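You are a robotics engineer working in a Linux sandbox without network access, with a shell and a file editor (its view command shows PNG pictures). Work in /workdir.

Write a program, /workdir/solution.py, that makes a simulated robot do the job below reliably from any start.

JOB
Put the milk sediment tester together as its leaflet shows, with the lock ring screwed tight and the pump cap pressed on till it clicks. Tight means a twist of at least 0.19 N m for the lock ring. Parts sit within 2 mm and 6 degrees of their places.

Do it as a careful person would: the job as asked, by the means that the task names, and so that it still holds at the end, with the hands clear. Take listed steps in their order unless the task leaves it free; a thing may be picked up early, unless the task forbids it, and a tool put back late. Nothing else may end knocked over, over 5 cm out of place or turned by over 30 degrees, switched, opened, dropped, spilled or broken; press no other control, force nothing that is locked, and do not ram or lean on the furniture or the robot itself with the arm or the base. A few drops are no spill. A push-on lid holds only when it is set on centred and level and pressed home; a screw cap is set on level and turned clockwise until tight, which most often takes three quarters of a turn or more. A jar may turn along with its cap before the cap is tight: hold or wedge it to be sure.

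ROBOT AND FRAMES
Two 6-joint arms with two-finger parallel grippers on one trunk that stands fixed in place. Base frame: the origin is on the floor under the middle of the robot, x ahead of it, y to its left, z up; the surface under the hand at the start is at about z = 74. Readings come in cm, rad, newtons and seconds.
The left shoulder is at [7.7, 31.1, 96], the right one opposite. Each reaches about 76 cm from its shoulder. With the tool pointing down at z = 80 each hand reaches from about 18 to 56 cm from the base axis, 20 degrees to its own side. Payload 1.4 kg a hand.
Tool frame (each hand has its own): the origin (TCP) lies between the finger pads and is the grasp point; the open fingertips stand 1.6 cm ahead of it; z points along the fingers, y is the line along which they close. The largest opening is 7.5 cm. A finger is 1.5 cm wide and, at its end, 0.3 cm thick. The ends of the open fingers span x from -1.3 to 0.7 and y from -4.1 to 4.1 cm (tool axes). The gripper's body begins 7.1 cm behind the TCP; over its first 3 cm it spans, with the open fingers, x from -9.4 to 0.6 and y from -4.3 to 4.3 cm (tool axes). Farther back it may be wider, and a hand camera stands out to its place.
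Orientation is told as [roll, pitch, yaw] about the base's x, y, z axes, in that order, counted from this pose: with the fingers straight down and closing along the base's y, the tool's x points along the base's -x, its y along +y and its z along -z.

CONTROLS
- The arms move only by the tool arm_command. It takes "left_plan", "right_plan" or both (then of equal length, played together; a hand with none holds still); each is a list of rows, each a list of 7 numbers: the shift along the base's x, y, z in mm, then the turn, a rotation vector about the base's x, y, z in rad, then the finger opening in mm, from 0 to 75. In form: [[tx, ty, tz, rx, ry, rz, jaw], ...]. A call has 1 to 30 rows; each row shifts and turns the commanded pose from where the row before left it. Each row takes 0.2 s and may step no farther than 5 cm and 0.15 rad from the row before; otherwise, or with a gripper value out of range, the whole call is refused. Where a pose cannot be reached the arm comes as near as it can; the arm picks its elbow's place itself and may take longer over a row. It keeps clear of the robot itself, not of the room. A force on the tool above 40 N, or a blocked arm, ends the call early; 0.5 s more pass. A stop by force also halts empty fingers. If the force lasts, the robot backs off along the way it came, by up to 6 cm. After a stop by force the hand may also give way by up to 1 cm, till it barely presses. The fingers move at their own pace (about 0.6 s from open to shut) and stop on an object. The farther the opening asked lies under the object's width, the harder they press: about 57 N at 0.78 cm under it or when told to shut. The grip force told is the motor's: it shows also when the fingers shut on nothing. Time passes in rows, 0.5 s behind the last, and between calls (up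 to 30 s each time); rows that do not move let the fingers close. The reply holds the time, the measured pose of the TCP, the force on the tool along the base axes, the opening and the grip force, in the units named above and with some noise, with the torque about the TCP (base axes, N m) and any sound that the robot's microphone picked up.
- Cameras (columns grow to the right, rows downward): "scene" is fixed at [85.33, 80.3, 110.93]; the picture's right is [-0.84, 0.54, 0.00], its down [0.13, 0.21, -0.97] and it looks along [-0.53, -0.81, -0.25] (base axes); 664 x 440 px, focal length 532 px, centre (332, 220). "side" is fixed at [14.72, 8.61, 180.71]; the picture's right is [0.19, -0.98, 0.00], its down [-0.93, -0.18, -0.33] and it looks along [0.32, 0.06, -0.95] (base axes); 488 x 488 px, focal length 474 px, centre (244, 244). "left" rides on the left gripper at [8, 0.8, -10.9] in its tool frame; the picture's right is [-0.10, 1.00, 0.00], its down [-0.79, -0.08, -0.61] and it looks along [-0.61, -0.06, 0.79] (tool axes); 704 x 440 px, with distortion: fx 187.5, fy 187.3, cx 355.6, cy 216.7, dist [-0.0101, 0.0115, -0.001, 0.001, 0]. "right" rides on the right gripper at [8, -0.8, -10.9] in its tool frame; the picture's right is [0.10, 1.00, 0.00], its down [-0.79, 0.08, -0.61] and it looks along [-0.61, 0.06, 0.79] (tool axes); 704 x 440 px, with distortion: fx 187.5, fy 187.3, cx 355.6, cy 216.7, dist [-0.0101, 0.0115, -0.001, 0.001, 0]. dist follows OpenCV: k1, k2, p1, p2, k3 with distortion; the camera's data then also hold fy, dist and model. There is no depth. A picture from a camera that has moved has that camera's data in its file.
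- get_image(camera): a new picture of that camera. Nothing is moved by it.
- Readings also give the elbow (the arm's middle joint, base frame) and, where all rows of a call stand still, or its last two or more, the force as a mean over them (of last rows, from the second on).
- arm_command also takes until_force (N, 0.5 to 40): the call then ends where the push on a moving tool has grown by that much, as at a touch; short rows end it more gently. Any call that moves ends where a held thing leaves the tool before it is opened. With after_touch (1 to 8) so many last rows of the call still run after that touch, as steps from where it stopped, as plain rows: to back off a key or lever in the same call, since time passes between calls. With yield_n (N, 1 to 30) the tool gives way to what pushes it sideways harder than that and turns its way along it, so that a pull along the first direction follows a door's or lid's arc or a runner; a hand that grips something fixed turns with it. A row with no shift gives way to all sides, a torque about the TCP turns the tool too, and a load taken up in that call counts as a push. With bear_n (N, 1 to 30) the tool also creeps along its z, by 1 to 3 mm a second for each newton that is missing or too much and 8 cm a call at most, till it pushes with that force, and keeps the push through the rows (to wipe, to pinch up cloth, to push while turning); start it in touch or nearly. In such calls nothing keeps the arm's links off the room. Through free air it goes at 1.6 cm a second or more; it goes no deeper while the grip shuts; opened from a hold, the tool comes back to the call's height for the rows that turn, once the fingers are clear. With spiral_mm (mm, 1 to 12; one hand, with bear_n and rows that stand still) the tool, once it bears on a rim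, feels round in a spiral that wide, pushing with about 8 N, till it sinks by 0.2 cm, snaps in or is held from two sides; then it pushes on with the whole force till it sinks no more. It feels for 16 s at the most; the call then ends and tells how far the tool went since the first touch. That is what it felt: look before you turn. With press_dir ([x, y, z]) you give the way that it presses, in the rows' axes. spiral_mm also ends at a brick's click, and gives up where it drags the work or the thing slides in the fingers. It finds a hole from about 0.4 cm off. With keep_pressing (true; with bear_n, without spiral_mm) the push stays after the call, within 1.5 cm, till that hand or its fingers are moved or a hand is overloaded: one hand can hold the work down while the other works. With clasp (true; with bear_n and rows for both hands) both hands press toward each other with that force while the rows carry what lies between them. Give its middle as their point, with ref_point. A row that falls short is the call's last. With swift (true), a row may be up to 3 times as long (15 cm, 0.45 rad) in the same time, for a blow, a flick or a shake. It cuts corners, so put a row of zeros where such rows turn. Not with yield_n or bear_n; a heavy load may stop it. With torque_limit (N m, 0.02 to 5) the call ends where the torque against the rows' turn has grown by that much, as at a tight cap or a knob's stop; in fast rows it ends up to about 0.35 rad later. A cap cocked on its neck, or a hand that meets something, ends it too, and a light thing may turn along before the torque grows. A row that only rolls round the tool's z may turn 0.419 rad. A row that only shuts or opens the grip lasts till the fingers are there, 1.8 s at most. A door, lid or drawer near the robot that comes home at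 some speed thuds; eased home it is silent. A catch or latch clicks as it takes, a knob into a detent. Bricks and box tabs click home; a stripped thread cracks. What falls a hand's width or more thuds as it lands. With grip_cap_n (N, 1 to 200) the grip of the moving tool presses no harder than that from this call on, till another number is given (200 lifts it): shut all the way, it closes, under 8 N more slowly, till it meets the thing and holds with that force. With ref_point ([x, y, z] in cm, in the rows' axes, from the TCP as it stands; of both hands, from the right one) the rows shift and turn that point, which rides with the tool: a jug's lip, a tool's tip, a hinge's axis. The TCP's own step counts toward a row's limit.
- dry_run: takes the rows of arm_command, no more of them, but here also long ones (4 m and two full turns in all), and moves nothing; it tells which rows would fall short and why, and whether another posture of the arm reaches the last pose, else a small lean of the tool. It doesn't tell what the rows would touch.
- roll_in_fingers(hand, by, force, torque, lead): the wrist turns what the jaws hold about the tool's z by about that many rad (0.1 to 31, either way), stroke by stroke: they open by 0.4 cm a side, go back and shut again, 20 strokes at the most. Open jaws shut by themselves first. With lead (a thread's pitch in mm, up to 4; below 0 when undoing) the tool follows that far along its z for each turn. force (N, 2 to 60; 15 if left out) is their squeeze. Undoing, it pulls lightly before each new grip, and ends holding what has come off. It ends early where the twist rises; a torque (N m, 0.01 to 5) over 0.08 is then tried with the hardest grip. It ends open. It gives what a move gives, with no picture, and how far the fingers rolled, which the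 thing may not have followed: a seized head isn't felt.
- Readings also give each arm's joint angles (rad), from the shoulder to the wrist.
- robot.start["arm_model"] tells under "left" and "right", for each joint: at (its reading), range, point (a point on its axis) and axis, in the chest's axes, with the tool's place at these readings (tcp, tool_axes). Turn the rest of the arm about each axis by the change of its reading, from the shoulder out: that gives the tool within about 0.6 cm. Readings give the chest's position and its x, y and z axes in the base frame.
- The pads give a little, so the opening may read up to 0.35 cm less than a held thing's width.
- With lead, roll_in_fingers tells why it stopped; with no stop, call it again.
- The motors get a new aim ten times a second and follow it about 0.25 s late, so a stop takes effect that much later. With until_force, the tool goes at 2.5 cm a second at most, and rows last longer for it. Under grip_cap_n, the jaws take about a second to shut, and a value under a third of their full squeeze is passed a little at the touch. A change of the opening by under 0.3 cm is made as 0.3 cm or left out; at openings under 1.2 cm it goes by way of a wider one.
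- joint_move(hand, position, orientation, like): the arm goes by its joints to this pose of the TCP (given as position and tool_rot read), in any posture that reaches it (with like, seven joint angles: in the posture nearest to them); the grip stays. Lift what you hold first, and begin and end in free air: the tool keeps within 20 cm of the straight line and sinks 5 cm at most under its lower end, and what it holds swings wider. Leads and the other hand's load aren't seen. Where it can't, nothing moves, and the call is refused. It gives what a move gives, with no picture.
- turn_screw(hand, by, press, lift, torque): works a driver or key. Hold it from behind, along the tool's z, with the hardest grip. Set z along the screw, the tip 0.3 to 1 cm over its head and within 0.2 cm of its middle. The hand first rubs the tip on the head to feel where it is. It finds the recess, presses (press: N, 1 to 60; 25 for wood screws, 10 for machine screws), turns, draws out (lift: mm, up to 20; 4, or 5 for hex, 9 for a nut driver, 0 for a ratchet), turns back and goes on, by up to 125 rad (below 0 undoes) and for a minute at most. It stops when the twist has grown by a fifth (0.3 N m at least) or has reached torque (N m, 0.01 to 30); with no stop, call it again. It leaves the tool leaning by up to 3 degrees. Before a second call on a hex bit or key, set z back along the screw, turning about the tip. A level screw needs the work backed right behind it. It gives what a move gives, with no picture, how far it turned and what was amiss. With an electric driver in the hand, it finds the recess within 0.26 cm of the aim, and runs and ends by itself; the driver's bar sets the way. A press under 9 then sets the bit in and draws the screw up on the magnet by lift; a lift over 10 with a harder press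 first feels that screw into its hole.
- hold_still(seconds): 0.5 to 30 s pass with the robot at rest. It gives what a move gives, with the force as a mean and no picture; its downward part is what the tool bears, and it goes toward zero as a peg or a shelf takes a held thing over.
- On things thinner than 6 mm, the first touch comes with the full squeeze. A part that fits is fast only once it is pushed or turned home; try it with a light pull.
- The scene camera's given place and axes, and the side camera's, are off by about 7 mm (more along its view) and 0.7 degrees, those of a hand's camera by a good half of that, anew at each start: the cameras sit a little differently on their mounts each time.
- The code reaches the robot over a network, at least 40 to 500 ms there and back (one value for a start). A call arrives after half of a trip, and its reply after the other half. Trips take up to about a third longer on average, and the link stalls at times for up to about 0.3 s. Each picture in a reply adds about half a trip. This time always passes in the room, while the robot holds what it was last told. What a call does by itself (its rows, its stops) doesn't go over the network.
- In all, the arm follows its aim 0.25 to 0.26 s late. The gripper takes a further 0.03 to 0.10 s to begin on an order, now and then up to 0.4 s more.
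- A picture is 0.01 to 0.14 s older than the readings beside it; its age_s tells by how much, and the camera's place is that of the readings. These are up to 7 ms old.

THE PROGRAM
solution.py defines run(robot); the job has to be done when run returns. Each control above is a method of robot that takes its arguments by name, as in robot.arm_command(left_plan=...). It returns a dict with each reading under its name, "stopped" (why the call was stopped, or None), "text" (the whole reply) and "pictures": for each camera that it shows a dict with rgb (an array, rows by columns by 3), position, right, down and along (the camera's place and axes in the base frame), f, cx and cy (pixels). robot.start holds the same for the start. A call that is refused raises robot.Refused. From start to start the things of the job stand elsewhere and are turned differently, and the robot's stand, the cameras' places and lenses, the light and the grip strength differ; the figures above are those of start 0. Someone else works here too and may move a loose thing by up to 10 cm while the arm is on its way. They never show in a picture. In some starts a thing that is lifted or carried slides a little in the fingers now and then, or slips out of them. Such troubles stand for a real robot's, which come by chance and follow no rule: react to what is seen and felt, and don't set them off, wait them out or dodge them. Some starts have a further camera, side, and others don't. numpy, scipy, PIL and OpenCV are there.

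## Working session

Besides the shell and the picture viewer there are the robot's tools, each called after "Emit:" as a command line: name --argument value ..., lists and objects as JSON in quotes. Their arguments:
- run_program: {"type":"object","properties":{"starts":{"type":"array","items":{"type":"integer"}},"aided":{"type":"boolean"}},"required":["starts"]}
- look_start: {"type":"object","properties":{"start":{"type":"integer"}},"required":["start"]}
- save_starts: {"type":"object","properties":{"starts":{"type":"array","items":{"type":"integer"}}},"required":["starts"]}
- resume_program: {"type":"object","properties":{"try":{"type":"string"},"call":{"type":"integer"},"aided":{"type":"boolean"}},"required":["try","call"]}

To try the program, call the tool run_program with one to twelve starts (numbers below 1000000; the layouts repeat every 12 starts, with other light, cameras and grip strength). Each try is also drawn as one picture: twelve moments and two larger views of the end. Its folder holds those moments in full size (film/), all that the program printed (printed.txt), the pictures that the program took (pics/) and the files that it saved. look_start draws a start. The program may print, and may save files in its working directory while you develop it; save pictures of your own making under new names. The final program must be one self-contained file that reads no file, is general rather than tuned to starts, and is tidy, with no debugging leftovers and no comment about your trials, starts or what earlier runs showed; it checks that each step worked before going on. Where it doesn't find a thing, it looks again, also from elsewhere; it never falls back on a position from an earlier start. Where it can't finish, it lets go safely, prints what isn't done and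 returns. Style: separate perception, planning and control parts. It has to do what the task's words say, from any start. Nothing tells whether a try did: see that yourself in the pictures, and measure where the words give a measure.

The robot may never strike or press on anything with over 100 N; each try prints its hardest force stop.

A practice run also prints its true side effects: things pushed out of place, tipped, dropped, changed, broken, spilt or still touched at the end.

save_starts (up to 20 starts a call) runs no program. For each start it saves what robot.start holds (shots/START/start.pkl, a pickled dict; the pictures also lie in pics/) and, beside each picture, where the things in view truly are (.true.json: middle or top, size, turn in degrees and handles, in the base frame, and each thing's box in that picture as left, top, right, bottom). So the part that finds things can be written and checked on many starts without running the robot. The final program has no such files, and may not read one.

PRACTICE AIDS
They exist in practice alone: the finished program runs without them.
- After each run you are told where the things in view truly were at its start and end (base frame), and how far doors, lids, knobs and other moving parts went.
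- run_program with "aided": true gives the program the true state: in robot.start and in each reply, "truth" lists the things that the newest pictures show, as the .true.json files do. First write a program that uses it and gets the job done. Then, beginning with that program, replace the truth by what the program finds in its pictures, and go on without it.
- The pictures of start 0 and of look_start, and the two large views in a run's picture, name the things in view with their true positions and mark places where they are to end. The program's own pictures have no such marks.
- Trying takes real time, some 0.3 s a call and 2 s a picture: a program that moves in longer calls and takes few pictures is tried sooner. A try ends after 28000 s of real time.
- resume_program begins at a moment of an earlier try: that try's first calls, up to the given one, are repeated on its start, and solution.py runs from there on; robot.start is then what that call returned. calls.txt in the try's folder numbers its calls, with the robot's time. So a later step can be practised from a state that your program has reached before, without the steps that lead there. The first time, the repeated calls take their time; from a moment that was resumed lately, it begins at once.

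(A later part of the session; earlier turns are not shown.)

View /workdir/w/a.png

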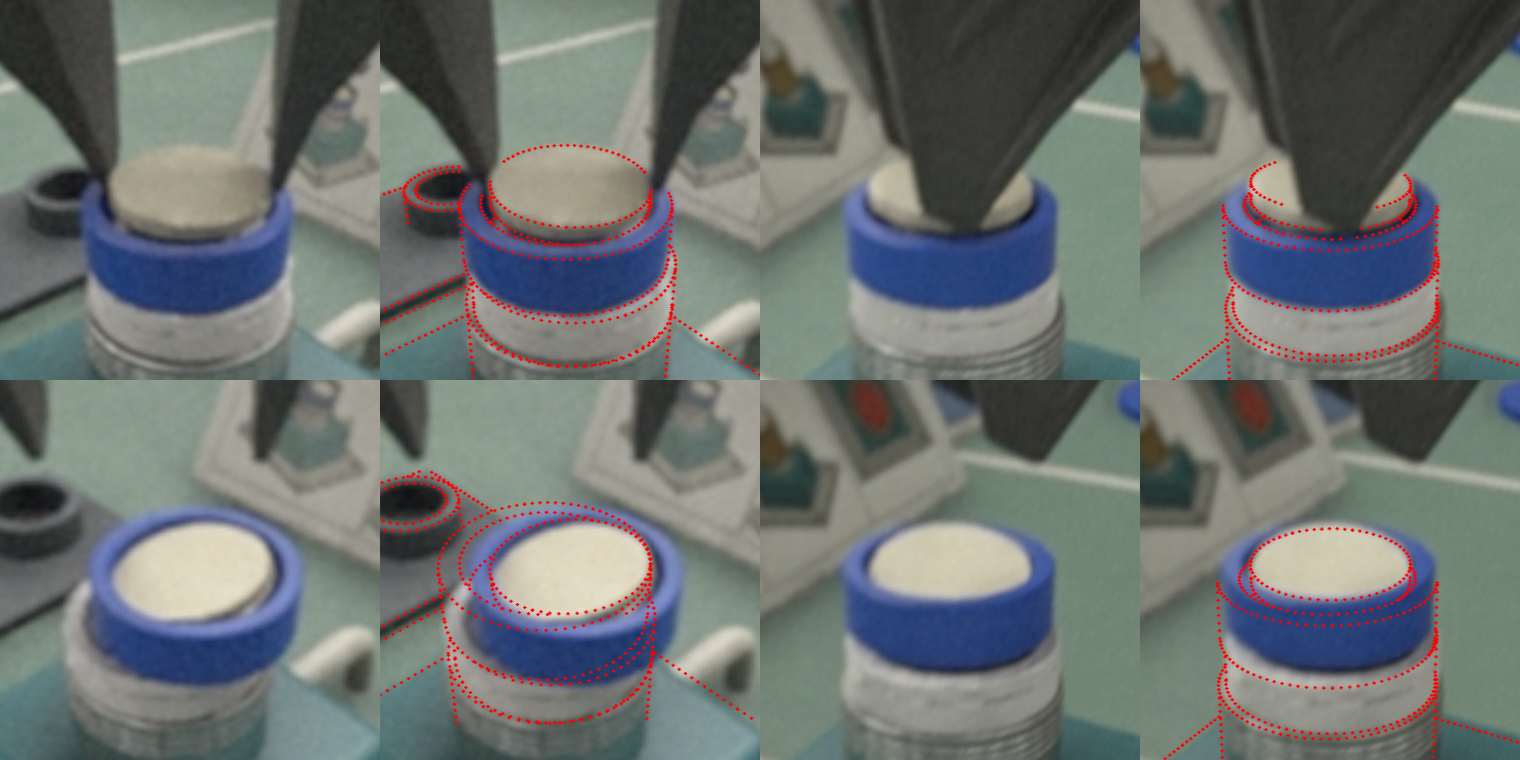

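```bash
cd /workdir; wc -l src/*; cat w/build.sh; cat src/h_job.py
```

```text
   154 src/a_head.py
   363 src/b_models.py
   233 src/c_percept.py
   177 src/d_calib.py
   273 src/e_find.py
   212 src/e_state.py
   362 src/f_plan.py
   202 src/g_control.py
   435 src/h_job.py
  2411 total
#!/bin/bash
# build.sh final | dev [resume checkpoint] [extra file]
cd /workdir
cat src/*.py > solution.py
if [ "$1" = dev ]; then
  cat w/hooks.py >> solution.py
  [ -n "$3" ] && cat "$3" >> solution.py
  if [ -n "$2" ]; then echo "def run(robot): _run(robot,'$2')" >> solution.py; else echo "def run(robot): _run(robot)" >> solution.py; fi
fi
python3 -m py_compile solution.py


# ======================================================================================
# Control: the job
# ======================================================================================

class Assembler:
    # Poses from which the left hand takes in the bench: x, y, z, heading, tilt, lean. The right one mirrors them.
    SURVEY = [(31, 29, 96, 15, 10, 0), (37, 27, 92, -20, 28, -15), (36, 15, 92, 25, 15, 10),
              (33, 6, 94, -10, 16, 0), (37, 9, 93, -55, 30, 15), (30, 18, 99, -20, 35, -10)]
    PARKED = (29, 33, 99, 0, 12, 0)
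    REGIONS = [(-8, 0, 1), (-3, -20, 1), (-3, 20, 1), (8, -10, 1), (8, 10, 1), (-14, -14, 1), (-14, 14, 1), (0, -33, 1), (0, 33, 1)]
    PATIENCE = 20  # steps for one part
    TWIST = 0.45  # N m beyond the joints' friction: well over the 0.19 that is asked for

    def __init__(self, robot):
        self.link, self.place = Link(robot), WorkPlace()
        self.hands = left, right = [Hand(self.link, name) for name in HANDS]
        left.other, right.other = right, left
        self.views = []  # taken since anything was last moved
        self.random = np.random.default_rng(0)  # varies the viewpoints of repeated searches

    # ---- moving about

    def space(self, hand, other_joints=None):
        """The room for a hand; it stays over the height of any part whose place is unknown."""
        unknown = [max(part.shape.height, 2 * part.shape.radius) for part in self.place.parts if part.pose is None]
        other = ArmBulk(hand.other, hand.other.joints if other_joints is None else other_joints)
        return Space(hand, [*obstacles(self.place, hand.load), other], hand.opening, hand.load, BENCH + max([0, *unknown]))

    def travel(self, hand, goal):
        if isinstance(goal, Pose):
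            goal = hand.errors.readings_for(goal)
        if np.abs(goal - hand.joints).max() < 0.03:
            return
        for joints in plan_route(self.space(hand), hand.joints, goal):
            hand.move([joints])
            if norm(hand.pose.p - hand.errors.tool(joints).p) > 1.0:
                hand.move([joints])
            if norm(hand.pose.p - hand.errors.tool(joints).p) > 2.0:
                raise Failure(f"the {hand.name} arm did not get where it was sent")

    def take_station(self, hand, station):
        x, y, z, heading, tilt, lean = station
        self.travel(hand, Pose((x, hand.side * y, z), tool_axes(deg(hand.side * heading), deg(tilt), deg(hand.side * lean))))

    def park(self, hand):
        self.take_station(hand, self.PARKED)

    def look(self, hand):
        self.link.rest()
        return hand.view()

    # ---- finding things

    def survey(self):
        for hand in self.hands:
            hand.calibrate_camera()
            self.park(hand)
        for shift in ((0, 0, 0), (3, -4, 3)):
            for hand in self.hands:
                for station in self.SURVEY:
                    self.take_station(hand, np.add(station, (*shift, 0, 0, 0)))
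                    self.views.append(self.look(hand))
                self.park(hand)
            if self.place.calibrate(self.views):
                break
        else:
            raise Failure("the tester's foot was not found")
        for part in sorted(self.place.parts, key=lambda part: -part.clarity):
            if part.shape is SIEVE:  # it has no colour of its own, and needs a closer look
                part.last_seen = self.place.sieve_post
            else:
                self.place.search(part, self.views)

    def lose(self, part):
        self.place.lose(part)
        self.views = []

    def look_at(self, point, elevations):
        """Take in the surroundings of a point with each hand that can."""
        for hand in self.hands:
            self.park(hand.other)
            hand.set_jaw(hand.SLIM)
            try:
                probe = hand.view(hand.first_shot[0])
                joints = plan_viewpoint(self.space(hand), probe, point + lattice(2, 2), self.place.things, [18, 22, 26, 32, 40], elevations)
            except Failure:
                continue
            self.travel(hand, joints)
            self.views.append(self.look(hand))
            self.place.locate(self.views[-1:], learn=True)

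    def seek(self, part):
        """Find a part: look where it is suspected, else all over the work place."""
        place, visited, suspect = self.place, [], part.last_seen
        if part is place.next_part and place.is_near_tester(suspect):
            self.views = []
            self.look_at(place.seat_of(part).p + UP, [40, 55, 30])
            if len(self.views) > 1 and self.take_stock(part, self.views) is None or part.pose is not None:
                return
        regions = list(place.foot.pose.apply(np.add(self.REGIONS, self.random.uniform(-2, 2, 3) * (1, 1, 0))))
        while part.pose is None:
            if suspect is None or any(norm(suspect - point) < 4 for point in visited):
                if not regions:
                    raise Failure("it was not found")
                suspect = regions.pop(0)
            visited.append(suspect)
            self.look_at(suspect, [68, 55, 42, 30])
            merit, pose = place.search(part, self.views[-14:], max(0.78 - 0.04 * len(visited), 0.64))
            suspect = pose.apply(UP * part.core[1]) if merit > 0.45 and len(visited) < 10 else None

    # ---- picking and setting down

    def take_hold(self, part, transfer, force):
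        hand, planned = transfer.hand, part.pose
        self.park(hand.other)
        grasp = planned @ transfer.hold
        hand.tried.append(grasp)
        hand.set_jaw(transfer.opening)
        self.travel(hand, grasp.shifted(6 * way_out(grasp)))
        for distance, reach in ((2.5, 1.5), (0.0, 0.6), (0.0, 0.3), (0.0, 0.3), (0.0, 0.3)):
            view = self.look(hand)
            if not self.place.track(part, [view], reach, learn=reach > 0.5):
                self.lose(part)
                self.back_off(hand, 6)
                raise Failure("it is no longer where it was seen")
            if norm(part.pose.p - planned.p) > 1.2 or angle_between(part.pose.axis, planned.axis) > deg(10):
                self.back_off(hand, 6)
                raise Failure("it lies otherwise than it seemed")
            grasp = part.pose @ transfer.hold
            miss = grasp.shifted(distance * way_out(grasp)).minus(view.tool)
            tolerance = np.array([0.12, 0.12, np.clip(0.08 * part.shape.height, 0.05, 0.15)]) + 0.1 * distance
            if (np.abs(miss[:3]) < tolerance + 0.04).all():
                break
            hand.settle(hand.pose.stepped(miss), tolerance)
        self.views, hand.load = [], part
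        part.in_hand, part.doubt = hand.pose.inverse @ part.pose, 0.6
        hand.shut(force)
        if not hand.holds(part):
            raise Failure("the fingers missed it")

    def pick(self, part, transfer):
        self.take_hold(part, transfer, part.grip.force)
        transfer.hand.glide(transfer.hand.pose.shifted(3 * UP))
        self.measure_held(transfer.hand, [transfer.hand])

    def measure_held(self, hand, lookers):
        views = [looker.view() for looker in lookers]
        if not self.place.track_held(hand.load, views):
            raise Failure("it is not in the fingers as it should be")
        return views[0].tool

    def back_off(self, hand, distance):
        hand.glide(hand.pose.shifted(distance * way_out(hand.pose)), 1.5)

    def let_go(self, hand, distance=4, opening=1.3):
        part, hand.load = hand.load, None
        part.pose = hand.pose @ part.in_hand
        hand.set_jaw(max(hand.opening, part.grip.width) + opening)
        self.back_off(hand, distance)

    def setting(self, hand, goals, rise):
        space = Space(hand, obstacles(self.place, hand.load), hand.load.grip.width + 1.3)
        hand.tried.append(plan_setting(space, hand, hand.load, goals, rise))
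        return hand.tried[-1]

    def set_down(self, hand, goals):
        """Lay the held part on the bench."""
        part = hand.load
        self.park(hand.other)
        end = self.setting(hand, goals, 3)
        self.travel(hand, end.shifted(3 * UP))
        for height in (0.6, -0.1):
            view = hand.view()
            self.place.track_held(part, [view])
            room = min(lowest(Body(part.shape, end @ part.in_hand)) - BENCH, Space(hand, [], hand.opening).over_floor(end) + 0.1)
            hand.glide(hand.pose.stepped(end.shifted(UP * (height - room)).minus(view.tool)))
        self.let_go(hand)

    # ---- fitting

    def bring_over(self, hand):
        """Carry the held part over its seat and have the other hand watch from the side. Gives the tool's axes."""
        part, watcher = hand.load, hand.other
        rise = entry_rise(self.place, part)
        end = self.setting(hand, [self.place.seat_of(part)], rise)
        self.travel(hand, end.shifted(rise * UP))
        part.pose = hand.pose @ part.in_hand
        watcher.set_jaw(watcher.SLIM)
        sweep = [hand.errors.readings_for(end.shifted(shift)) for shift in access(end, rise)]
        targets = self.place.foot.pose.apply([2.3 * level(k) + UP * z for k in range(6) for z in (part.seat, part.seat + rise - 2)])
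        loose = [thing for thing in self.place.parts if thing is not part and thing not in self.place.stack and thing.pose is not None]
        joints = plan_viewpoint(self.space(watcher, sweep), watcher.view(watcher.first_shot[0]), targets, loose,
                                [18, 21, 24, 28], [24, 14, 35], heading_of(end.R[:, 1]) - np.pi / 2)
        self.travel(watcher, joints)
        views = [self.look(watcher), hand.view()]
        self.place.locate(views, learn=True)
        self.place.check_stack(views)
        return end.R

    def offset_from(self, hand, gate):
        """Measure, with both cameras, how the held part stands to a gate. Gives the tool's pose and the offset."""
        tool = self.measure_held(hand, [hand, hand.other])
        return tool, hand.load.pose.apply(UP * gate.own) - self.place.middle_of(gate)

    def line_up(self, hand, gate, axes):
        """Bring the held part upright and nearly in line over a gate. Gives the tool's axes for that, and the offset."""
        part = hand.load
        tilt = deg(1.8 if part.shape.height > 3 else 3)
        for _ in range(6):
            tool, offset = self.offset_from(hand, gate)
            if angle_between(axes @ part.in_hand.axis, UP) > tilt / 2:
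                axes = rot_between(axes @ part.in_hand.axis, UP) @ axes
            if norm(offset[:2]) < 0.3 and offset[2] > 0.3 and angle_between(part.pose.axis, UP) < tilt:
                return axes, offset
            over = self.place.middle_of(gate) + UP * max(offset[2], 1.0)
            goal = Pose(over - axes @ part.in_hand.apply(UP * gate.own), axes)
            hand.settle(hand.pose.stepped(goal.minus(tool)), (0.15, 0.15, 0.3))
        raise Failure("it can't be lined up")

    def pass_gate(self, hand, gate, axes):
        """Lower the held part through a gate, and try again until it is through."""
        part = hand.load
        for attempt in range(8):
            axes, offset = self.line_up(hand, gate, axes)
            full = gate.depth
            if part.shape is SIEVE:  # the fingertips come to rest on the rim
                full = np.clip(part.in_hand.local(Gripper.CORNER)[2] - 0.2, 0.05, full)
            for depth in (-0.45, full):
                if offset[2] > 0.15 - depth:
                    point = part.in_hand.apply(UP * gate.own)
                    hand.sink(point, hand.pose.apply(point) - offset, depth, gate.play)
                    offset = self.offset_from(hand, gate)[1]
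            centred = norm(offset[:2]) < 0.08 + 0.01 * attempt
            if offset[2] < -max(0.5 * full, 0.12) or centred and offset[2] < (0.3 if part.shape is PAD else -0.5 * full + 0.03):
                return axes, offset
            hand.shift(0.8 * UP)
        raise Failure("it does not go in")

    def centre(self, hand, gate, offset):
        """Use the play of a part that is through its gate to bring it to the middle."""
        for _ in range(3):
            if norm(offset[:2]) > 0.08:
                hand.settle(hand.pose.shifted(-offset * (1, 1, 0)), (0.04, 0.04, 0.15))
                offset = self.offset_from(hand, gate)[1]

    def take_stock(self, part, views):
        """See how a part has come to sit on the stack, and count it in if all is well. Else gives the fault."""
        if self.place.inspect(part, views) < 0.5:
            self.place.lose(part)
            return "it is not on the tester"
        fault = self.place.fault_of(part)
        if fault is None:
            self.place.add_to_stack(part)
        return fault

    def fit_in(self, hand):
        part, axes = hand.load, self.bring_over(hand)
        for gate in part.gates:
            axes, offset = self.pass_gate(hand, gate, axes)
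        if part.shape in (SEAL, BARREL):  # the lock ring has to pass over them
            self.centre(hand, gate, offset)
        self.let_go(hand, opening=0.35 if part.shape is PAD else 1.3)  # opened wider, the fingertips would drag the seal
        fault = self.take_stock(part, [self.look(hand), hand.other.view()])
        if fault:
            raise Failure(fault)

    def tamp(self, pad):
        """With the shut fingertips, press a lodged pad down lightly on its high side and draw it to the middle."""
        offset, slope = (pad.pose.p - self.place.foot.pose.p) * (1, 1, 0), pad.pose.axis * (1, 1, 0)
        spot = self.place.seat_of(pad).p + offset + UP * pad.shape.height - slope * min(8, 0.7 / (norm(slope) + 1e-6))
        hand, tool = plan_touch(self.place, pad, spot, self.hands)
        self.park(hand.other)
        hand.shut(5)
        self.travel(hand, tool.shifted(2.5 * UP))
        self.place.locate([self.look(hand)])
        hand.sink(Gripper.TIP, spot, 0.3, 0.1)
        easy, goal = hand.strain, hand.pose.shifted(-offset)
        hand.shift(-0.3 * UP)
        hand.settle(goal, (0.06, 0.06, 0.5))
        hand.shift(easy - hand.strain + 0.3 * UP)
        hand.shift(0.6 * UP)
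        hand.glide(hand.pose.shifted(4 * UP))
        self.lose(pad)

    # ---- fastening

    def wind_up(self, hand, arc, axis_point, twist):
        """Follow an arc in small steps until the twist, measured at rest, is reached; tells whether it was."""
        for leg in zip(arc, arc[1:]):
            if hand.command(hand.steps(np.array(leg), 1.5) + [STILL] * 3):
                break
            if hand.twist(axis_point) > twist:
                return True
        return False

    def screw(self, ring):
        """Turn the ring clockwise, stroke by stroke, until it is down and tight."""
        hand, stroke = plan_strokes(self.place, ring, self.hands)
        self.park(hand.other)
        hand.set_jaw(7.5)
        start = stroke[0].shifted(UP * (ring.pose.p[2] - BENCH))
        self.travel(hand, start.shifted(6 * way_out(start)))
        snug = False
        for count in range(round(500 / len(stroke.p))):
            view, friction = self.look(hand), min(abs(hand.twist(ring.pose.p)), 0.25)
            self.place.locate([view])
            self.place.register([view], [ring.believe((0.03, 0.03, 0.2), 0.01)], learn=count == 0)
            height = ring.pose.p[2] - self.place.foot.pose.p[2]
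            hand.settle(hand.pose.stepped(stroke[0].shifted(UP * height).minus(view.tool)), (0.12, 0.12, 0.2))
            arc = hand.errors.readings_for(stroke.shifted(UP * (height - 0.1)))
            hand.shut(30)
            if not hand.holds(ring):
                break
            if not snug and height > ring.seat + 0.04:
                snug = bool(hand.command(hand.steps(arc, 1.5), torque_limit=self.TWIST))
            else:
                snug, ring.to_fasten = False, not self.wind_up(hand, arc, ring.pose.p, self.TWIST + friction)
            hand.set_jaw(7.5)
            if not ring.to_fasten:
                break
            hand.move(arc[norm(arc - hand.joints, axis=1).argmin()::-1], 2.0)
        hand.set_jaw(7.5)
        self.back_off(hand, 6)
        if ring.to_fasten or height > ring.seat + 0.3:
            ring.to_fasten = True
            self.lose(ring)
            raise Failure("it is not down and tight")

    def press(self, cap):
        """Take the cap by its collar and push it straight down until it clicks, by setting the command beyond it."""
        transfer = plan_press(self.place, cap, self.hands)
        self.take_hold(cap, transfer, 40)
        hand, heard, force = transfer.hand, len(self.link.sounds), 0
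        joints = hand.joints
        give = -0.01 * hand.arm.jacobian(joints + hand.errors.values[:6], cap.pose.p)[2] / hand.arm.STIFFNESS
        for push in range(7, 29, 3):
            stopped = hand.command(hand.steps(joints + np.outer([force, push], give), 0.8) + [STILL] * 3)
            force = 0 if stopped else push
            if stopped or len(self.link.sounds) > heard:
                break
        if force:
            hand.command(hand.steps(joints + np.outer([force, 0], give), 1.5) + [STILL] * 2)
        self.let_go(hand, 7)
        cap.to_fasten = not any("snap" in sound or "click" in sound for sound in self.link.sounds[heard:])
        if cap.to_fasten:
            self.lose(cap)
            raise Failure("it did not click")

    # ---- the sequence

    def put_away(self, hand):
        """Lift the held part clear and lay it on the bench: squarely if that can be done, else as it is held."""
        part, place = hand.load, self.place
        part.pose = hand.pose @ part.in_hand
        offset = part.pose.p - place.seat_of(part).p
        at_tester = part is place.next_part and norm(offset[:2]) < 3
        hand.glide(hand.pose.shifted(UP * max(3, at_tester * (entry_rise(place, part) - offset[2]))))
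        goals = list(stages(place, part, [hand]))
        try:
            self.set_down(hand, goals)
        except Failure:
            if hand.load is None or not hand.holds(part):
                raise
            self.set_down(hand, [on_bench(part.shape, goal.p, part.pose.axis) for goal in goals])
        if at_tester and place.stack:
            self.lose(place.stack[-1])

    def free_hands(self):
        """Lay down what a hand still holds, and note what one has lost."""
        for hand in self.hands:
            part = hand.load
            if part is not None and hand.holds(part):
                self.put_away(hand)
            elif part is not None:
                self.let_go(hand)
                self.lose(part)
                part.last_seen[2] = BENCH + 1.5

    def advance(self):
        """Take the next step, from whatever state the work is in."""
        self.free_hands()
        lost, part = [part for part in self.place.parts if part.pose is None], self.place.next_part
        if lost:
            self.seek(lost[0])
        elif part in self.place.stack:
            (self.screw if part.shape is LOCK else self.press)(part)
        elif self.place.is_lodged(part):
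            self.tamp(part)
        elif self.place.is_caught(part):
            raise DeadEnd(f"the {part.name} lies threaded on the drain tube, and can't be taken off it without force")
        else:
            part, transfer = plan_transfer(self.place, self.hands)
            if not np.isfinite(transfer.cost):
                self.lose(part)
                raise Failure("there is no way to take hold of it")
            self.pick(part, transfer)
            if transfer.stage is None:
                self.fit_in(transfer.hand)
            else:
                self.set_down(transfer.hand, [transfer.stage])

    def assemble(self):
        attempts = collections.Counter()
        while (part := self.place.next_part) is not None and attempts[part] < self.PATIENCE:
            attempts[part] += 1
            try:
                self.advance()
            except Failure as failure:
                print(f"{part.name}: {failure}")
            if part is not self.place.next_part:
                for hand in self.hands:
                    hand.tried.clear()

    def withdraw(self):
        for action in (self.free_hands, *(functools.partial(self.park, hand) for hand in self.hands * 2)):
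            try:
                action()
            except Failure as failure:
                print(f"while withdrawing: {failure}")

    def run(self):
        try:
            self.survey()
            self.assemble()
        except (Failure, DeadEnd) as failure:
            print(failure)
        self.withdraw()
        undone = [part.name for part in self.place.parts if part not in self.place.stack or part.to_fasten]
        print("Not done: " + ", ".join(undone) if undone else "The tester is assembled.")


def run(robot):
    Assembler(robot).run()
```

```bash
cd /workdir; cat src/e_state.py
```

```text
# ======================================================================================
# Perception: keeping track of the work place
# ======================================================================================

class WorkPlace:
    """What is known of the bench, kept up to date from the hands' pictures."""

    def __init__(self):
        self.parts, self.stack = parts_in_order(), []
        self.foot = self.tray = self.leaflet = None

    @property
    def things(self):
        return [self.foot, self.tray, *(part for part in self.parts if part.pose is not None)]

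    @property
    def area(self):
        return self.foot.pose @ Pose((-2, 0, 0)), (20, 38)

    @property
    def sieve_post(self):
        return self.tray.pose.apply(2.3 * UP)

    @property
    def next_part(self):
        """The part that is to be fitted or fastened next; None when the tester is complete."""
        return next((part for part in self.parts if part not in self.stack or part.to_fasten), None)

    def others(self, part):
        return [thing for thing in self.things if thing is not part]

    def thing(self, shape):
        return next(thing for thing in self.things if thing.shape is shape)

    def at_turn_of(self, part):
        """The work place as it will be when all that comes before this part has been fitted."""
        later = copy.copy(self)
        later.stack = [copy.copy(earlier) for earlier in self.parts[:self.parts.index(part)]]
        for earlier in later.stack:
            earlier.pose = self.seat_of(earlier)
        later.parts = later.stack + self.parts[len(later.stack):]
        return later

    def seat_of(self, part):
        return self.foot.pose.shifted(UP * part.seat)

    def middle_of(self, gate):
        """The point to aim at: the middle of the gate, moved within its play toward the tester's axis."""
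        middle = self.thing(gate.mate).pose.apply(UP * gate.height)
        inward = (self.foot.pose.p - middle) * (1, 1, 0)
        return middle + unit(inward) * min(0.6 * norm(inward), 0.6 * gate.play)

    def is_near_tester(self, point):
        return point is not None and norm((point - self.foot.pose.p)[:2]) < 8

    def is_lodged(self, part):
        """Whether the pad has sunk into the seal, where the fingers can't take it."""
        offset = part.pose.p - self.seat_of(part).p
        return part.shape is PAD and norm(offset[:2]) < 0.8 and -0.3 < offset[2] < 0.65

    def is_caught(self, part):
        """Whether a part lies threaded on the drain tube, which is closed at both ends."""
        offset = self.foot.pose.local(part.middle) - DRAIN
        return norm(offset[:2]) < part.shape.outline[:, 0].min() - 0.2 and offset[2] < 2

    def calibrate(self, views):
        """Learn the arms' errors from what the views share, and find the foot, its tray and the leaflet."""
        errors = list({id(view.errors): view.errors for view in views}.values())
        matches = [m for m in (Matches(a, b, 0.25) for a, b in itertools.combinations(views, 2)) if len(m) >= 12]
        for _ in range(8):
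            solve_step([*views, *errors], [*matches, *views])
        found = find_foot(views)
        if found is None:
            return False
        for body in found:
            body.believe((5, 5, 0.02), (0.001, 0.001, 0.1), pose=Pose((*body.pose.p[:2], BENCH), axis_rot(2, heading_of(body.pose.R[:, 0]))))
        fit(views, found, [*views, *errors, *found], (3, 2, 2, 1.5), factors=[*matches, *views])
        for one in errors:
            one.keep()
        self.foot, self.tray = found
        self.leaflet = find_leaflet(np.vstack([m.points() for m in matches]), self.foot)
        return True

    def register(self, views, free=(), reaches=(3, 2, 1.5), learn=False):
        """Refine the views by the foot and what stands on it, together with the free bodies."""
        errors = [view.errors for view in views if learn]
        fixed = [body for body in (self.foot, self.tray, *self.stack) if body not in free]
        fit(views, [*fixed, *free], [*views, *errors, *free], reaches, self.things, views)
        for one in errors:
            one.keep()
        for view in views:
            view.errors.note_play(view)

    def locate(self, views, learn=False):
        """Register fresh views, which the arms' readings may have placed some millimetres off."""
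        shifts = lattice(0.75, 0.15)
        for view in views:
            scores, counts = zip(*(Outline(view, body, self.things, 3.0).support(shifts) for body in (self.foot, self.tray, *self.stack)))
            view.pose = view.pose.shifted(-shifts[np.argmax(sum(scores) / (sum(counts) + 50) - 0.15 * (shifts ** 2).sum(1))])
        self.register(views, learn=learn)

    def search(self, part, views, sure=0.75):
        """Look for a part all over the work place. Gives the best match, which it takes if its merit is over sure."""
        scene = [thing for thing in (*self.others(part), self.leaflet) if thing is not None]
        hints = [] if part.last_seen is None else [part.last_seen]
        heights = [5.2, part.seat + part.core[1]] if hints else []
        if part.shape is SIEVE and all(norm(hint - self.sieve_post) > 1 for hint in hints):
            hints.append(self.sieve_post)
        merit, pose = find_part(part, views, self.area, scene, hints, heights)
        part.pose = pose if merit > sure else None
        return merit, pose

    def lose(self, part):
        """Note that a part is not where it was thought to be, nor is anything that stood on it."""
        for lost in self.stack[self.stack.index(part):] if part in self.stack else [part]:
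            lost.last_seen, lost.pose = lost.middle, None
        self.stack = [member for member in self.stack if member.pose is not None]

    def expect_at_rest(self, part):
        """Take as the prior of a loose part that it lies flat on something, where it nearly does."""
        plumb = np.sign(part.pose.axis[2]) * UP
        flat = angle_between(part.pose.axis, plumb) < deg(9)
        pose = part.pose.turned(rot_between(part.pose.axis, plumb), part.middle) if flat else part.pose
        drop = hover(Body(part.shape, pose), self.things)
        drop = drop if abs(drop) < 0.7 else 0
        return part.believe((0.5, 0.5, 0.03 if drop and flat else 0.1), 0.004 if flat else 0.04, pose=pose.shifted(-drop * UP))

    def in_sight(self, part, views, points):
        """The share of these points of a part that the best of the views shows."""
        return max(view.sees(part.pose.apply(points), self.others(part)).mean() for view in views)

    def track(self, part, views, reach=0.6, learn=False):
        """Follow up a loose part near where it was; tells whether it is there, for all that the views show."""
        before, scene = part.pose, self.others(part)
        self.locate(views)
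        if self.in_sight(part, views, surface_points(part.shape)) < 0.35:
            return True
        shifts = (lattice(reach, 0.15, np.eye(3)[:2]) + lattice(0.3, 0.15, [UP])[:, None]).reshape(-1, 3)
        found = part.matches(views, [part.pose], shifts, scene, (0.3, 0.01))
        part.pose = max(found, key=lambda match: match[0] - 0.1 * norm(match[1].p - before.p))[1]
        if part.symmetric and part.pose.axis[2] < -0.3:
            part.pose = part.pose.turned(rot(np.pi * part.pose.R[:, 0]), part.middle)
        self.register(views, [self.expect_at_rest(part)], learn=learn)
        if part.merit(views, scene) > 0.5:
            return True
        part.pose = before
        return False

    def track_held(self, part, views):
        """Measure a held part and the top of the stack; tells whether it is there. The first view is the holding hand's."""
        scene = self.others(part)
        part.pose = views[0].tool @ part.in_hand
        if part.pinch(part.in_hand) is None:
            return False
        self.locate(views)
        tool, pinch = views[0].tool, part.pinch(part.in_hand)
        expected, pivot = tool @ part.in_hand.shifted(pinch * (0, -1, 0)), tool.apply(pinch)
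        swung = [expected.turned(rot(angle * tool.R[:, 1]), pivot) for angle in deg([0, 4, -4, 9, -9, 17, -17, 28, -28])]
        freedom = (0.12, 0.03 + 0.01 * part.grip.low, 0.12), (0.015, 0.05, 0.015), tool.R

        def worth(match):
            slide, swing = norm(match[1].apply(expected.local(pivot)) - pivot), angle_between(match[1].axis, expected.axis)
            return match[0] - 0.4 * slide / (1 + slide) - 0.3 * swing if part.pinch(tool.inverse @ match[1]) is not None else -1

        found = [(0, expected), *part.matches(views, swung[:5], lattice(part.doubt, 0.15, tool.R.T[::2]), scene, freedom)]
        part.pose = max(found, key=worth)[1]
        if part.merit(views[:1], scene) < 0.6:
            part.pose = max(found + part.matches(views, swung, lattice(1.5, 0.15, tool.R.T[::2]), scene, freedom), key=worth)[1]
        self.register(views, [part.believe(*freedom), *self.stack[-4:]], (2, 1.5))
        in_hand, merit = views[0].tool.inverse @ part.pose, part.merit(views, scene)
        if merit < 0.28 or part.pinch(in_hand) is None:
            return False
        part.in_hand, part.doubt = in_hand, 0.15 if len(views) > 1 else 0.6
        return True

    def add_to_stack(self, part):
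        """Take it that a part sits level on the stack, about where it was measured."""
        offset = (part.pose.p - self.seat_of(part).p) * (1, 1, part.shape in (LOCK, CAP))
        part.pose = self.seat_of(part).shifted(offset)
        self.stack.append(part.believe((0.03, 0.03, 0.01), 0.008 if part.shape is BARREL else 0.002))

    def inspect(self, part, views):
        """Measure a part that was let go on the stack; gives the merit of the best match."""
        scene, part.pose = self.others(part), None
        self.locate(views)
        seat = self.seat_of(part)
        poses = [Pose(seat.p + 0.5 * UP, rot_between(UP, axis)) for axis in (UP, *spread_axes([12], 6))]
        shifts = (lattice(0.3, 0.15, np.eye(3)[:2]) + lattice(0.6, 0.15, [UP])[:, None]).reshape(-1, 3)
        anyhow = max(part.matches(views, poses, shifts, scene, (0.15, 0.05)), key=first)
        seated = part.matches(views, [seat], np.zeros((1, 3)), scene, ((0.08, 0.08, 0.02), 0.01), count=1)[0]
        merit, part.pose = seated if seated[0] > anyhow[0] - 0.08 else anyhow
        self.register(views, [part.believe(0.08, 0.015), *self.stack[-4:]], (2, 1.5))
        return merit if part.pose.p[2] > seat.p[2] - 0.3 else 0

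    def check_stack(self, views):
        """Make sure, as far as the views show it, that the part that was fitted last is still in its place."""
        for top in self.stack[-1:]:
            if self.in_sight(top, views, top.probes) > 0.5 and top.merit(views, self.others(top)) < 0.3:
                self.lose(top)
                raise Failure(f"the {top.name} is no longer in its place")

    def fault_of(self, part):
        """What is wrong with the way a part sits on the stack, if anything."""
        offset = part.pose.p - self.seat_of(part).p
        if offset[2] > {LOCK: 0.85, CAP: 0.4}.get(part.shape, 0.15) or angle_between(part.pose.axis, UP) > deg(4.5):
            return "it does not sit properly"
        if norm(offset[:2]) > {PAD: 0.2, BARREL: 0.22, LOCK: 0.22, CAP: 0.35}.get(part.shape, 0.17) + 0.02 * part.centrings:
            part.centrings += 1
            return "it is off centre"
        return None
```

```bash
cd /workdir; cat src/e_find.py
```

```text
# ======================================================================================
# Perception: finding the foot and the parts
# ======================================================================================

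class Colour:
    """A colour as logarithms of red/green, blue/green and brightness, each relative to the bench's."""

    def __init__(self, usual, spread):
        self.usual, self.spread = np.array(usual), np.array(spread)

    def likeness(self, view, X, shaded=False):
        rgb = (view.sample(view.project(X), method=cv2.INTER_LINEAR) + 1) / view.bench_colour
        found = np.log(np.stack([rgb[..., 0] / rgb[..., 1], rgb[..., 2] / rgb[..., 1], rgb.mean(-1)], -1))
        miss = (found - self.usual) / self.spread
        if shaded:
            miss = 0.6 * np.dstack([miss[..., 0], miss[..., 1], miss[..., 2].clip(min=0)])[0]
        return np.exp(-0.125 * (miss ** 2).sum(-1) ** 2)

    def votes(self, views, X, scene=(), shaded=False):
        """How alike the views that see each point find it, from 0 to 1."""
        seen = np.array([view.sees(X, scene) for view in views])
        return (np.array([self.likeness(view, X, shaded) for view in views]) * seen).sum(0) / (seen.sum(0) + 0.5)


TEAL = Colour((-0.42, 0.14, -0.55), (0.2, 0.08, 0.5))
WHITE = Colour((0.17, 0.09, 0.45), (0.06, 0.05, 0.24))
GLASSY = Colour((0.15, 0.09, 0.3), (0.06, 0.05, 0.3))
CREAM = Colour((0.2, -0.02, 0.53), (0.06, 0.045, 0.18))
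BLUE = Colour((-0.45, 0.92, -0.7), (0.45, 0.35, 0.7))
BRASS = Colour((0.32, -1.25, -0.6), (0.17, 0.55, 0.9))
RED = Colour((1.15, -0.1, -0.5), (0.3, 0.2, 0.6))


def spread_axes(tilts, count):
    """Directions at these tilts from upright, count of them for each."""
    tilt, heading = combinations(deg(tilts), np.arange(count) * 2 * np.pi / count)
    return level(heading) * np.sin(tilt)[:, None] + np.outer(np.cos(tilt), UP)


class Part(Body):
    """A loose part of the tester; its pose is None while it is not known."""

    def __init__(self, name, shape, seat, grip, gates, colour, core, clarity, usual_axes=(UP,)):
        super().__init__(shape, None)
        self.name, self.grip, self.gates, self.colour, self.usual_axes = name, grip, gates, colour, usual_axes
        self.seat = seat  # how high over the bench its foot is in the finished tester
        self.core = core  # (r, z) of the circle on which its colour shows best
        self.clarity = clarity  # the agreement that its edges usually reach
        self.probes = core[0] * level(np.arange(12) * np.pi / 6) + core[1] * UP
        self.symmetric = shape in (SIEVE, SEAL, PAD)
        self.in_hand = None  # its pose in the tool's frame, while it is held
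        self.doubt = 0.6  # how far off that may be
        self.last_seen = None  # where to begin a search for it
        self.centrings = 0  # how often it was found off centre; the test allows for more error in measuring each time
        self.to_fasten = shape in (LOCK, CAP)

    @property
    def middle(self):
        return self.pose.apply(UP * self.shape.height / 2)

    def pinch(self, in_hand):
        """At this pose in the tool's frame: the middle of the stretch of its axis between the fingers, or None."""
        X = in_hand.apply(np.outer(np.linspace(0, self.shape.height, 30), UP))
        beyond = (X @ Gripper.GRASP[:, :3].T - Gripper.GRASP[:, 3]).max(1).clip(min=0)
        return X[beyond < beyond.min() + 0.05].mean(0) if beyond.min() < min(0.4, 0.2 + 0.25 * self.shape.height) else None

    def posed(self, core_middle, axis):
        return Body(self.shape, Pose(core_middle - self.core[1] * axis, rot_between(UP, axis)))

    def merits(self, views, bodies, scene, shaded=False):
        """How well the pictures bear out that the part is each of the bodies: about 1 if so, under 0.5 if not.

        Edges that the things around account for are no evidence.
        """
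        near = [thing for thing in scene if min(thing.gap(body.pose.p) for body in bodies) < self.shape.height + 5]
        rivals = [[Outline(view, thing, scene) for thing in near] for view in views]
        merits = []
        for body in bodies:
            score, count = 0.0, 5.0
            for view, others in zip(views, rivals):
                outline = Outline(view, body, scene, 3.0)
                count += 0.25 * outline.weight.sum()
                for other in others:
                    outline.cede(other)
                support, weight = outline.support()
                score, count = score + support[0], count + 0.75 * weight
            colour = self.colour.votes(views, body.pose.apply(self.probes), scene, shaded).mean()
            merits.append(score / count / self.clarity * (1 if self.shape is SIEVE else min(0.3 + 2.5 * colour, 1)))  # the sieve mirrors the room
        return merits

    def merit(self, views, scene):
        return self.merits(views, [self], scene, shaded=True)[0]

    def matches(self, views, poses, shifts, scene, freedom, shaded=True, count=4):
        """Slide and fit the part from each of the poses; gives (merit, pose) for the most promising outcomes."""
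        peaks = []
        for pose in poses:
            score = agreement(views, Body(self.shape, pose), scene, shifts)[0]
            for _ in range(3):
                k = score.argmax()
                peaks.append((score[k], Body(self.shape, pose.shifted(shifts[k]))))
                score[norm(shifts - shifts[k], axis=1) < 0.55] = -1
        bodies = [body for _, body in sorted(peaks, key=first, reverse=True)[:count]]
        for body in bodies:
            fit(views, [body], [body.believe(*freedom)], (3, 2, 1.5), scene)
        return list(zip(self.merits(views, bodies, scene, shaded), (body.pose for body in bodies))) if bodies else []


def parts_in_order():
    """The parts in the order in which the leaflet has them fitted."""
    return [
        Part("drain insert", INSERT, 5.8, Grip(4.48, 8, 0.55, 1.35, 30, 0.3), [Gate(FOOT, NECK_TOP, 1.05)], WHITE, (1.6, 1.8), 0.57),
        Part("sieve disc", SIEVE, 7.7, Grip(3.46, 6, 0.28, 0.62, 25), [Gate(INSERT, 2.3, 0.28)], WHITE, (1, 0.6), 0.6),
        Part("seal ring", SEAL, 8.1, Grip(4.48, 5.5, 0.55, 0.4, 30), [Gate(SIEVE, 1.0, 0.48)], BLUE, (2.03, 0.7), 0.68),
        Part("filter pad", PAD, 8.7, Grip(3.33, 2.5, 0.17, 0.25, 15), [Gate(SEAL, 1.4, -0.06)], CREAM, (1, 0.25), 0.75),
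        Part("tester barrel", BARREL, 9.1, Grip(3.7, 10, 0.9, 6, 45, 7), [Gate(SEAL, 1.4, 0.27, 0.1)], GLASSY, (1.8, 0.5), 0.32),
        Part("lock ring", LOCK, 6.05, Grip(5.7, 20, 0.9, 2.9, 57, 2.9),
             [Gate(BARREL, 10, 1.5, 0.2), Gate(BARREL, 10, 1.5, 0.08, 4), Gate(BARREL, 0.8, 1, 0.1), Gate(FOOT, NECK_TOP, 0.35)],
             BRASS, (2.5, 2.5), 0.68),
        Part("pump cap", CAP, 18.0, Grip(4.8, 15, 0.9, 0, 60, 6.0), [Gate(BARREL, 10, 0.95, 0.08)], RED, (1.5, 5.39), 0.62, spread_axes([90], 24)),
    ]


def lowest(body):
    """The height of a turned body's lowest point."""
    rims = np.array([(r, z) for r, *ends in body.shape.drums for z in ends])
    rise = body.pose.axis[2]
    heights = rims[:, 1] * rise - rims[:, 0] * np.sqrt(max(1 - rise ** 2, 0))
    if body.shape.ball:
        heights = np.append(heights, body.shape.ball[1] * rise - np.interp(rise ** 2, (0, 1), body.shape.ball[::2]))
    return body.pose.p[2] + heights.min()


def surface_points(shape):
    round_it = level(np.arange(10) * np.pi / 5)
    rings = [r * round_it + UP * z for r, z0, z1 in shape.drums for z in np.linspace(z0, z1, 2 + int((z1 - z0) / 2))]
    if shape.ball:
        rings.append(UP * shape.ball[1] + np.array(shape.ball)[[0, 0, 2]] * spread_axes([20, 55, 90], 8))
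    return np.vstack(rings)


def colour_spots(views, colour, radius, area, heights, scene, count):
    """The likeliest middles of a circle of this colour. area: (pose, half sizes) of a level rectangle."""
    step, (frame, half) = 0.3, area
    ticks = [np.arange(-h, h + step, step) for h in half]
    flat = frame.apply(np.array(combinations(*ticks, [0.0])).T) * (1, 1, 0)
    seen = np.array([view.sees(flat + UP * np.mean(heights)) for view in views])
    r = step * np.hypot(*np.meshgrid(*[np.arange(-18, 19)] * 2))
    circle, round_it = (np.exp(-0.5 * ((r - at) / 0.3) ** 2) for at in (radius, radius + 1.7))
    spots = []
    for z in heights:
        X = flat + UP * z
        votes = (np.array([colour.likeness(view, X) for view in views]) * seen).sum(0) / (seen.sum(0) + 1)
        merit = cv2.filter2D((votes ** 2).reshape(len(ticks[0]), -1), -1, circle / circle.sum() - 1.5 * round_it / round_it.sum())
        peaks = np.flatnonzero((merit >= cv2.dilate(merit, np.ones((5, 5)))) & (merit > 0.003))
        spots += [(merit.flat[k], X[k]) for k in peaks]
    chosen = []
    for _, spot in sorted(spots, key=first, reverse=True):
        if len(chosen) < count and all(norm(spot - other) > 1.8 for other in chosen) and all(b.gap(spot) > 0.1 for b in scene):
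            chosen.append(spot)
    return chosen


def best_views(views, point, scene, count):
    """The views that show the surroundings of a point largest and clearest."""
    X = point + lattice(1.5, 1.5)
    worth = np.array([view.sees(X, scene).mean() ** 2 / norm(view.pose.p - point) for view in views])
    return [views[k] for k in np.argsort(-worth)[:count] if worth[k] > 0]


def slide_to_best(views, bodies, shifts, scene=()):
    """Move each body by the shift at which the pictures agree most with it; gives the best bodies first."""
    scores = []
    for body in bodies:
        score = agreement(views, body, scene, shifts)[0]
        body.pose = body.pose.shifted(shifts[score.argmax()])
        scores.append(score.max())
    return [bodies[k] for k in np.argsort(scores)[::-1]]


def find_foot(views):
    """The tester's foot and its tray, or None."""
    flat = np.eye(3)[:2]
    for spot in colour_spots(views, TEAL, 3.2, (Pose((52, 0, 0)), (26, 40)), [BENCH + 3.5], (), 4):
        near = best_views(views, spot, (), 8)
        turns = heading_of(spot) + deg(np.arange(-90, 90, 5))
        guesses = [Body(FOOT, Pose((*spot[:2], BENCH), axis_rot(2, turn))) for turn in turns]
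        guesses = slide_to_best(near, guesses, lattice(2.1, 0.3, flat))[:3]
        for foot in guesses:
            fit(near, [foot], [foot.believe(1, (0.01, 0.01, 0.1))], (4, 3, 2))
        foot = max(guesses, key=lambda guess: agreement(near, guess)[0])
        if agreement(near, foot)[0] > 0.4:
            sides = [Body(TRAY, foot.pose @ Pose(R=axis_rot(2, turn)) @ TRAY_BESIDE_FOOT) for turn in (0, np.pi)]
            tray = slide_to_best(views, sides, lattice(2.1, 0.3, flat), [foot])[0]
            fit(views, [tray], [tray.believe(1, (0.01, 0.01, 0.1))], (3, 2), [foot])
            foot.pose = foot.pose @ Pose(R=axis_rot(2, np.pi * sides.index(tray)))
            return foot, tray
    return None


def find_leaflet(points, foot):
    """The board that leans behind the foot, from spots on its print, with the space behind it. Or None."""
    P = foot.pose.local(points)
    P = P[(P[:, 0] > 6) & (P[:, 0] < 45) & (np.abs(P[:, 1]) < 45) & (P[:, 2] > 1) & (P[:, 2] < 32)]
    turns, leans = combinations(deg(np.arange(-30, 31, 1.5)), deg(np.arange(0, 50, 1.5)))
    axes = axis_rot(2, turns) @ axis_rot(1, leans)
    counts = np.array([np.convolve(np.histogram(P @ R[:, 0], 250, (0, 50))[0], np.ones(3), "same") for R in axes])
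    k, depth = np.unravel_index(counts.argmax(), counts.shape)
    on = P @ axes[k]
    on = on[np.abs(on[:, 0] - 0.2 * (depth + 0.5)) < 0.5]
    if len(on) < 30:
        return None
    left, right = np.percentile(on[:, 1], (2, 98))
    depth = np.median(on[:, 0])
    board = Block((8, max(right - left + 6, 2 * LEAFLET_WIDTH - (right - left) - 6), 32), 0.1, 0)
    return Body(board, foot.pose @ Pose(R=axes[k]) @ Pose((depth + 4, (left + right) / 2, depth * np.tan(leans[k]) - 1)))


def hover(body, scene):
    """How far a body's lowest point is over the nearest flat top that lies under it: the bench's, the tray's or the foot's."""
    under = (body.pose.apply(surface_points(body.shape)) + body.pose.apply(UP * body.shape.height / 2)) / 2 * (1, 1, 0)
    tops = [z for thing in scene for z in FLAT_TOPS.get(thing.shape, ()) if thing.gap(under + UP * (BENCH + z - 0.2)).min() < 0.3]
    return min(lowest(body) - BENCH - np.array([0, *tops]), key=abs)


def plausibility(part, pose, scene):
    """1 for a pose in which the part can be at rest, less for one without support, 0 for one inside something."""
    body = Body(part.shape, pose)
    corners = [r * level(np.arange(10) * np.pi / 5) + z * UP for r, z in part.shape.outline]
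    points = pose.apply(np.vstack([surface_points(part.shape), part.probes, *corners]))
    touched = [thing for thing in scene if thing.gap(points).min() < 0.4]
    tester = [thing for thing in touched if isinstance(thing, Part) and thing.pose.p[2] > BENCH + 5]
    if lowest(body) < BENCH - 0.5 or any(thing.gap(points).min() < -0.4 for thing in touched if thing not in tester):
        return 0
    if tester:
        return float(not any(thing.hides(pose.apply(part.probes), pose.p + 50 * UP).mean() > 0.6 for thing in tester))
    tilt = angle_between(pose.axis, UP)
    steady = min(tilt, np.pi - tilt, abs(tilt - np.pi / 2)) < deg(8)
    support = 1 - np.clip(abs(hover(body, scene)) - 0.15, 0, 0.3) if steady or touched else 0.7
    return max(support, 0.9 * any(isinstance(thing, Part) or thing.shape is FOOT for thing in touched))


def find_part(part, views, area, scene, hints=(), heights=()):
    """Search the area for the part: at rest in its usual attitude, at rest in any, and then anyhow. Gives (merit, pose)."""
    anyhow = np.vstack([UP, spread_axes([15, 30], 12), spread_axes([45, 60, 75, 90], 18)])
    if not part.symmetric:
        anyhow = np.vstack([anyhow, -anyhow[:-18]])
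    usual = -lowest(part.posed(np.zeros(3), part.usual_axes[0]))
    spots = colour_spots(views, part.colour, part.core[0], area, BENCH + np.array([usual, 2.5, *heights]), scene, 10)
    flat = np.eye(3)[:2]
    trials = [*((hint, anyhow, lattice(3.4, 0.2, flat)) for hint in hints if part.symmetric),
              *((spot, part.usual_axes, lattice(1.8, 0.15, flat)) for spot in spots),
              *((spot, anyhow, lattice(1.2, 0.2, flat)) for spot in spots[:2]),
              *((spot, anyhow, lattice(1.05, 0.35)) for spot in (*hints, *spots[:2]))]

    def match(spot, axes, shifts):
        near = best_views(views, spot, scene, 6)
        bodies = [part.posed(spot, axis) for axis in axes if near]
        poses = [body.pose if shifts[:, 2].any() else body.pose.shifted(-hover(body, scene) * UP) for body in bodies]
        found = part.matches(near, poses, shifts, scene, (0.5, 0.1), shaded=False, count=3 + len(poses) // 12)
        return [(merit * plausibility(part, pose, scene), pose) for merit, pose in found]

    best = 0, None
    for trial in trials:
        best = max([best, *match(*trial)], key=first)
        if best[0] > 0.85:
            return best
    if best[0] > 0.4:
        nearby = spread_axes([7, 14, 22], 8) @ best[1].R.T
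        best = max([best, *match(best[1].apply(UP * part.core[1]), nearby, lattice(0.6, 0.15))], key=first)
    return best
```

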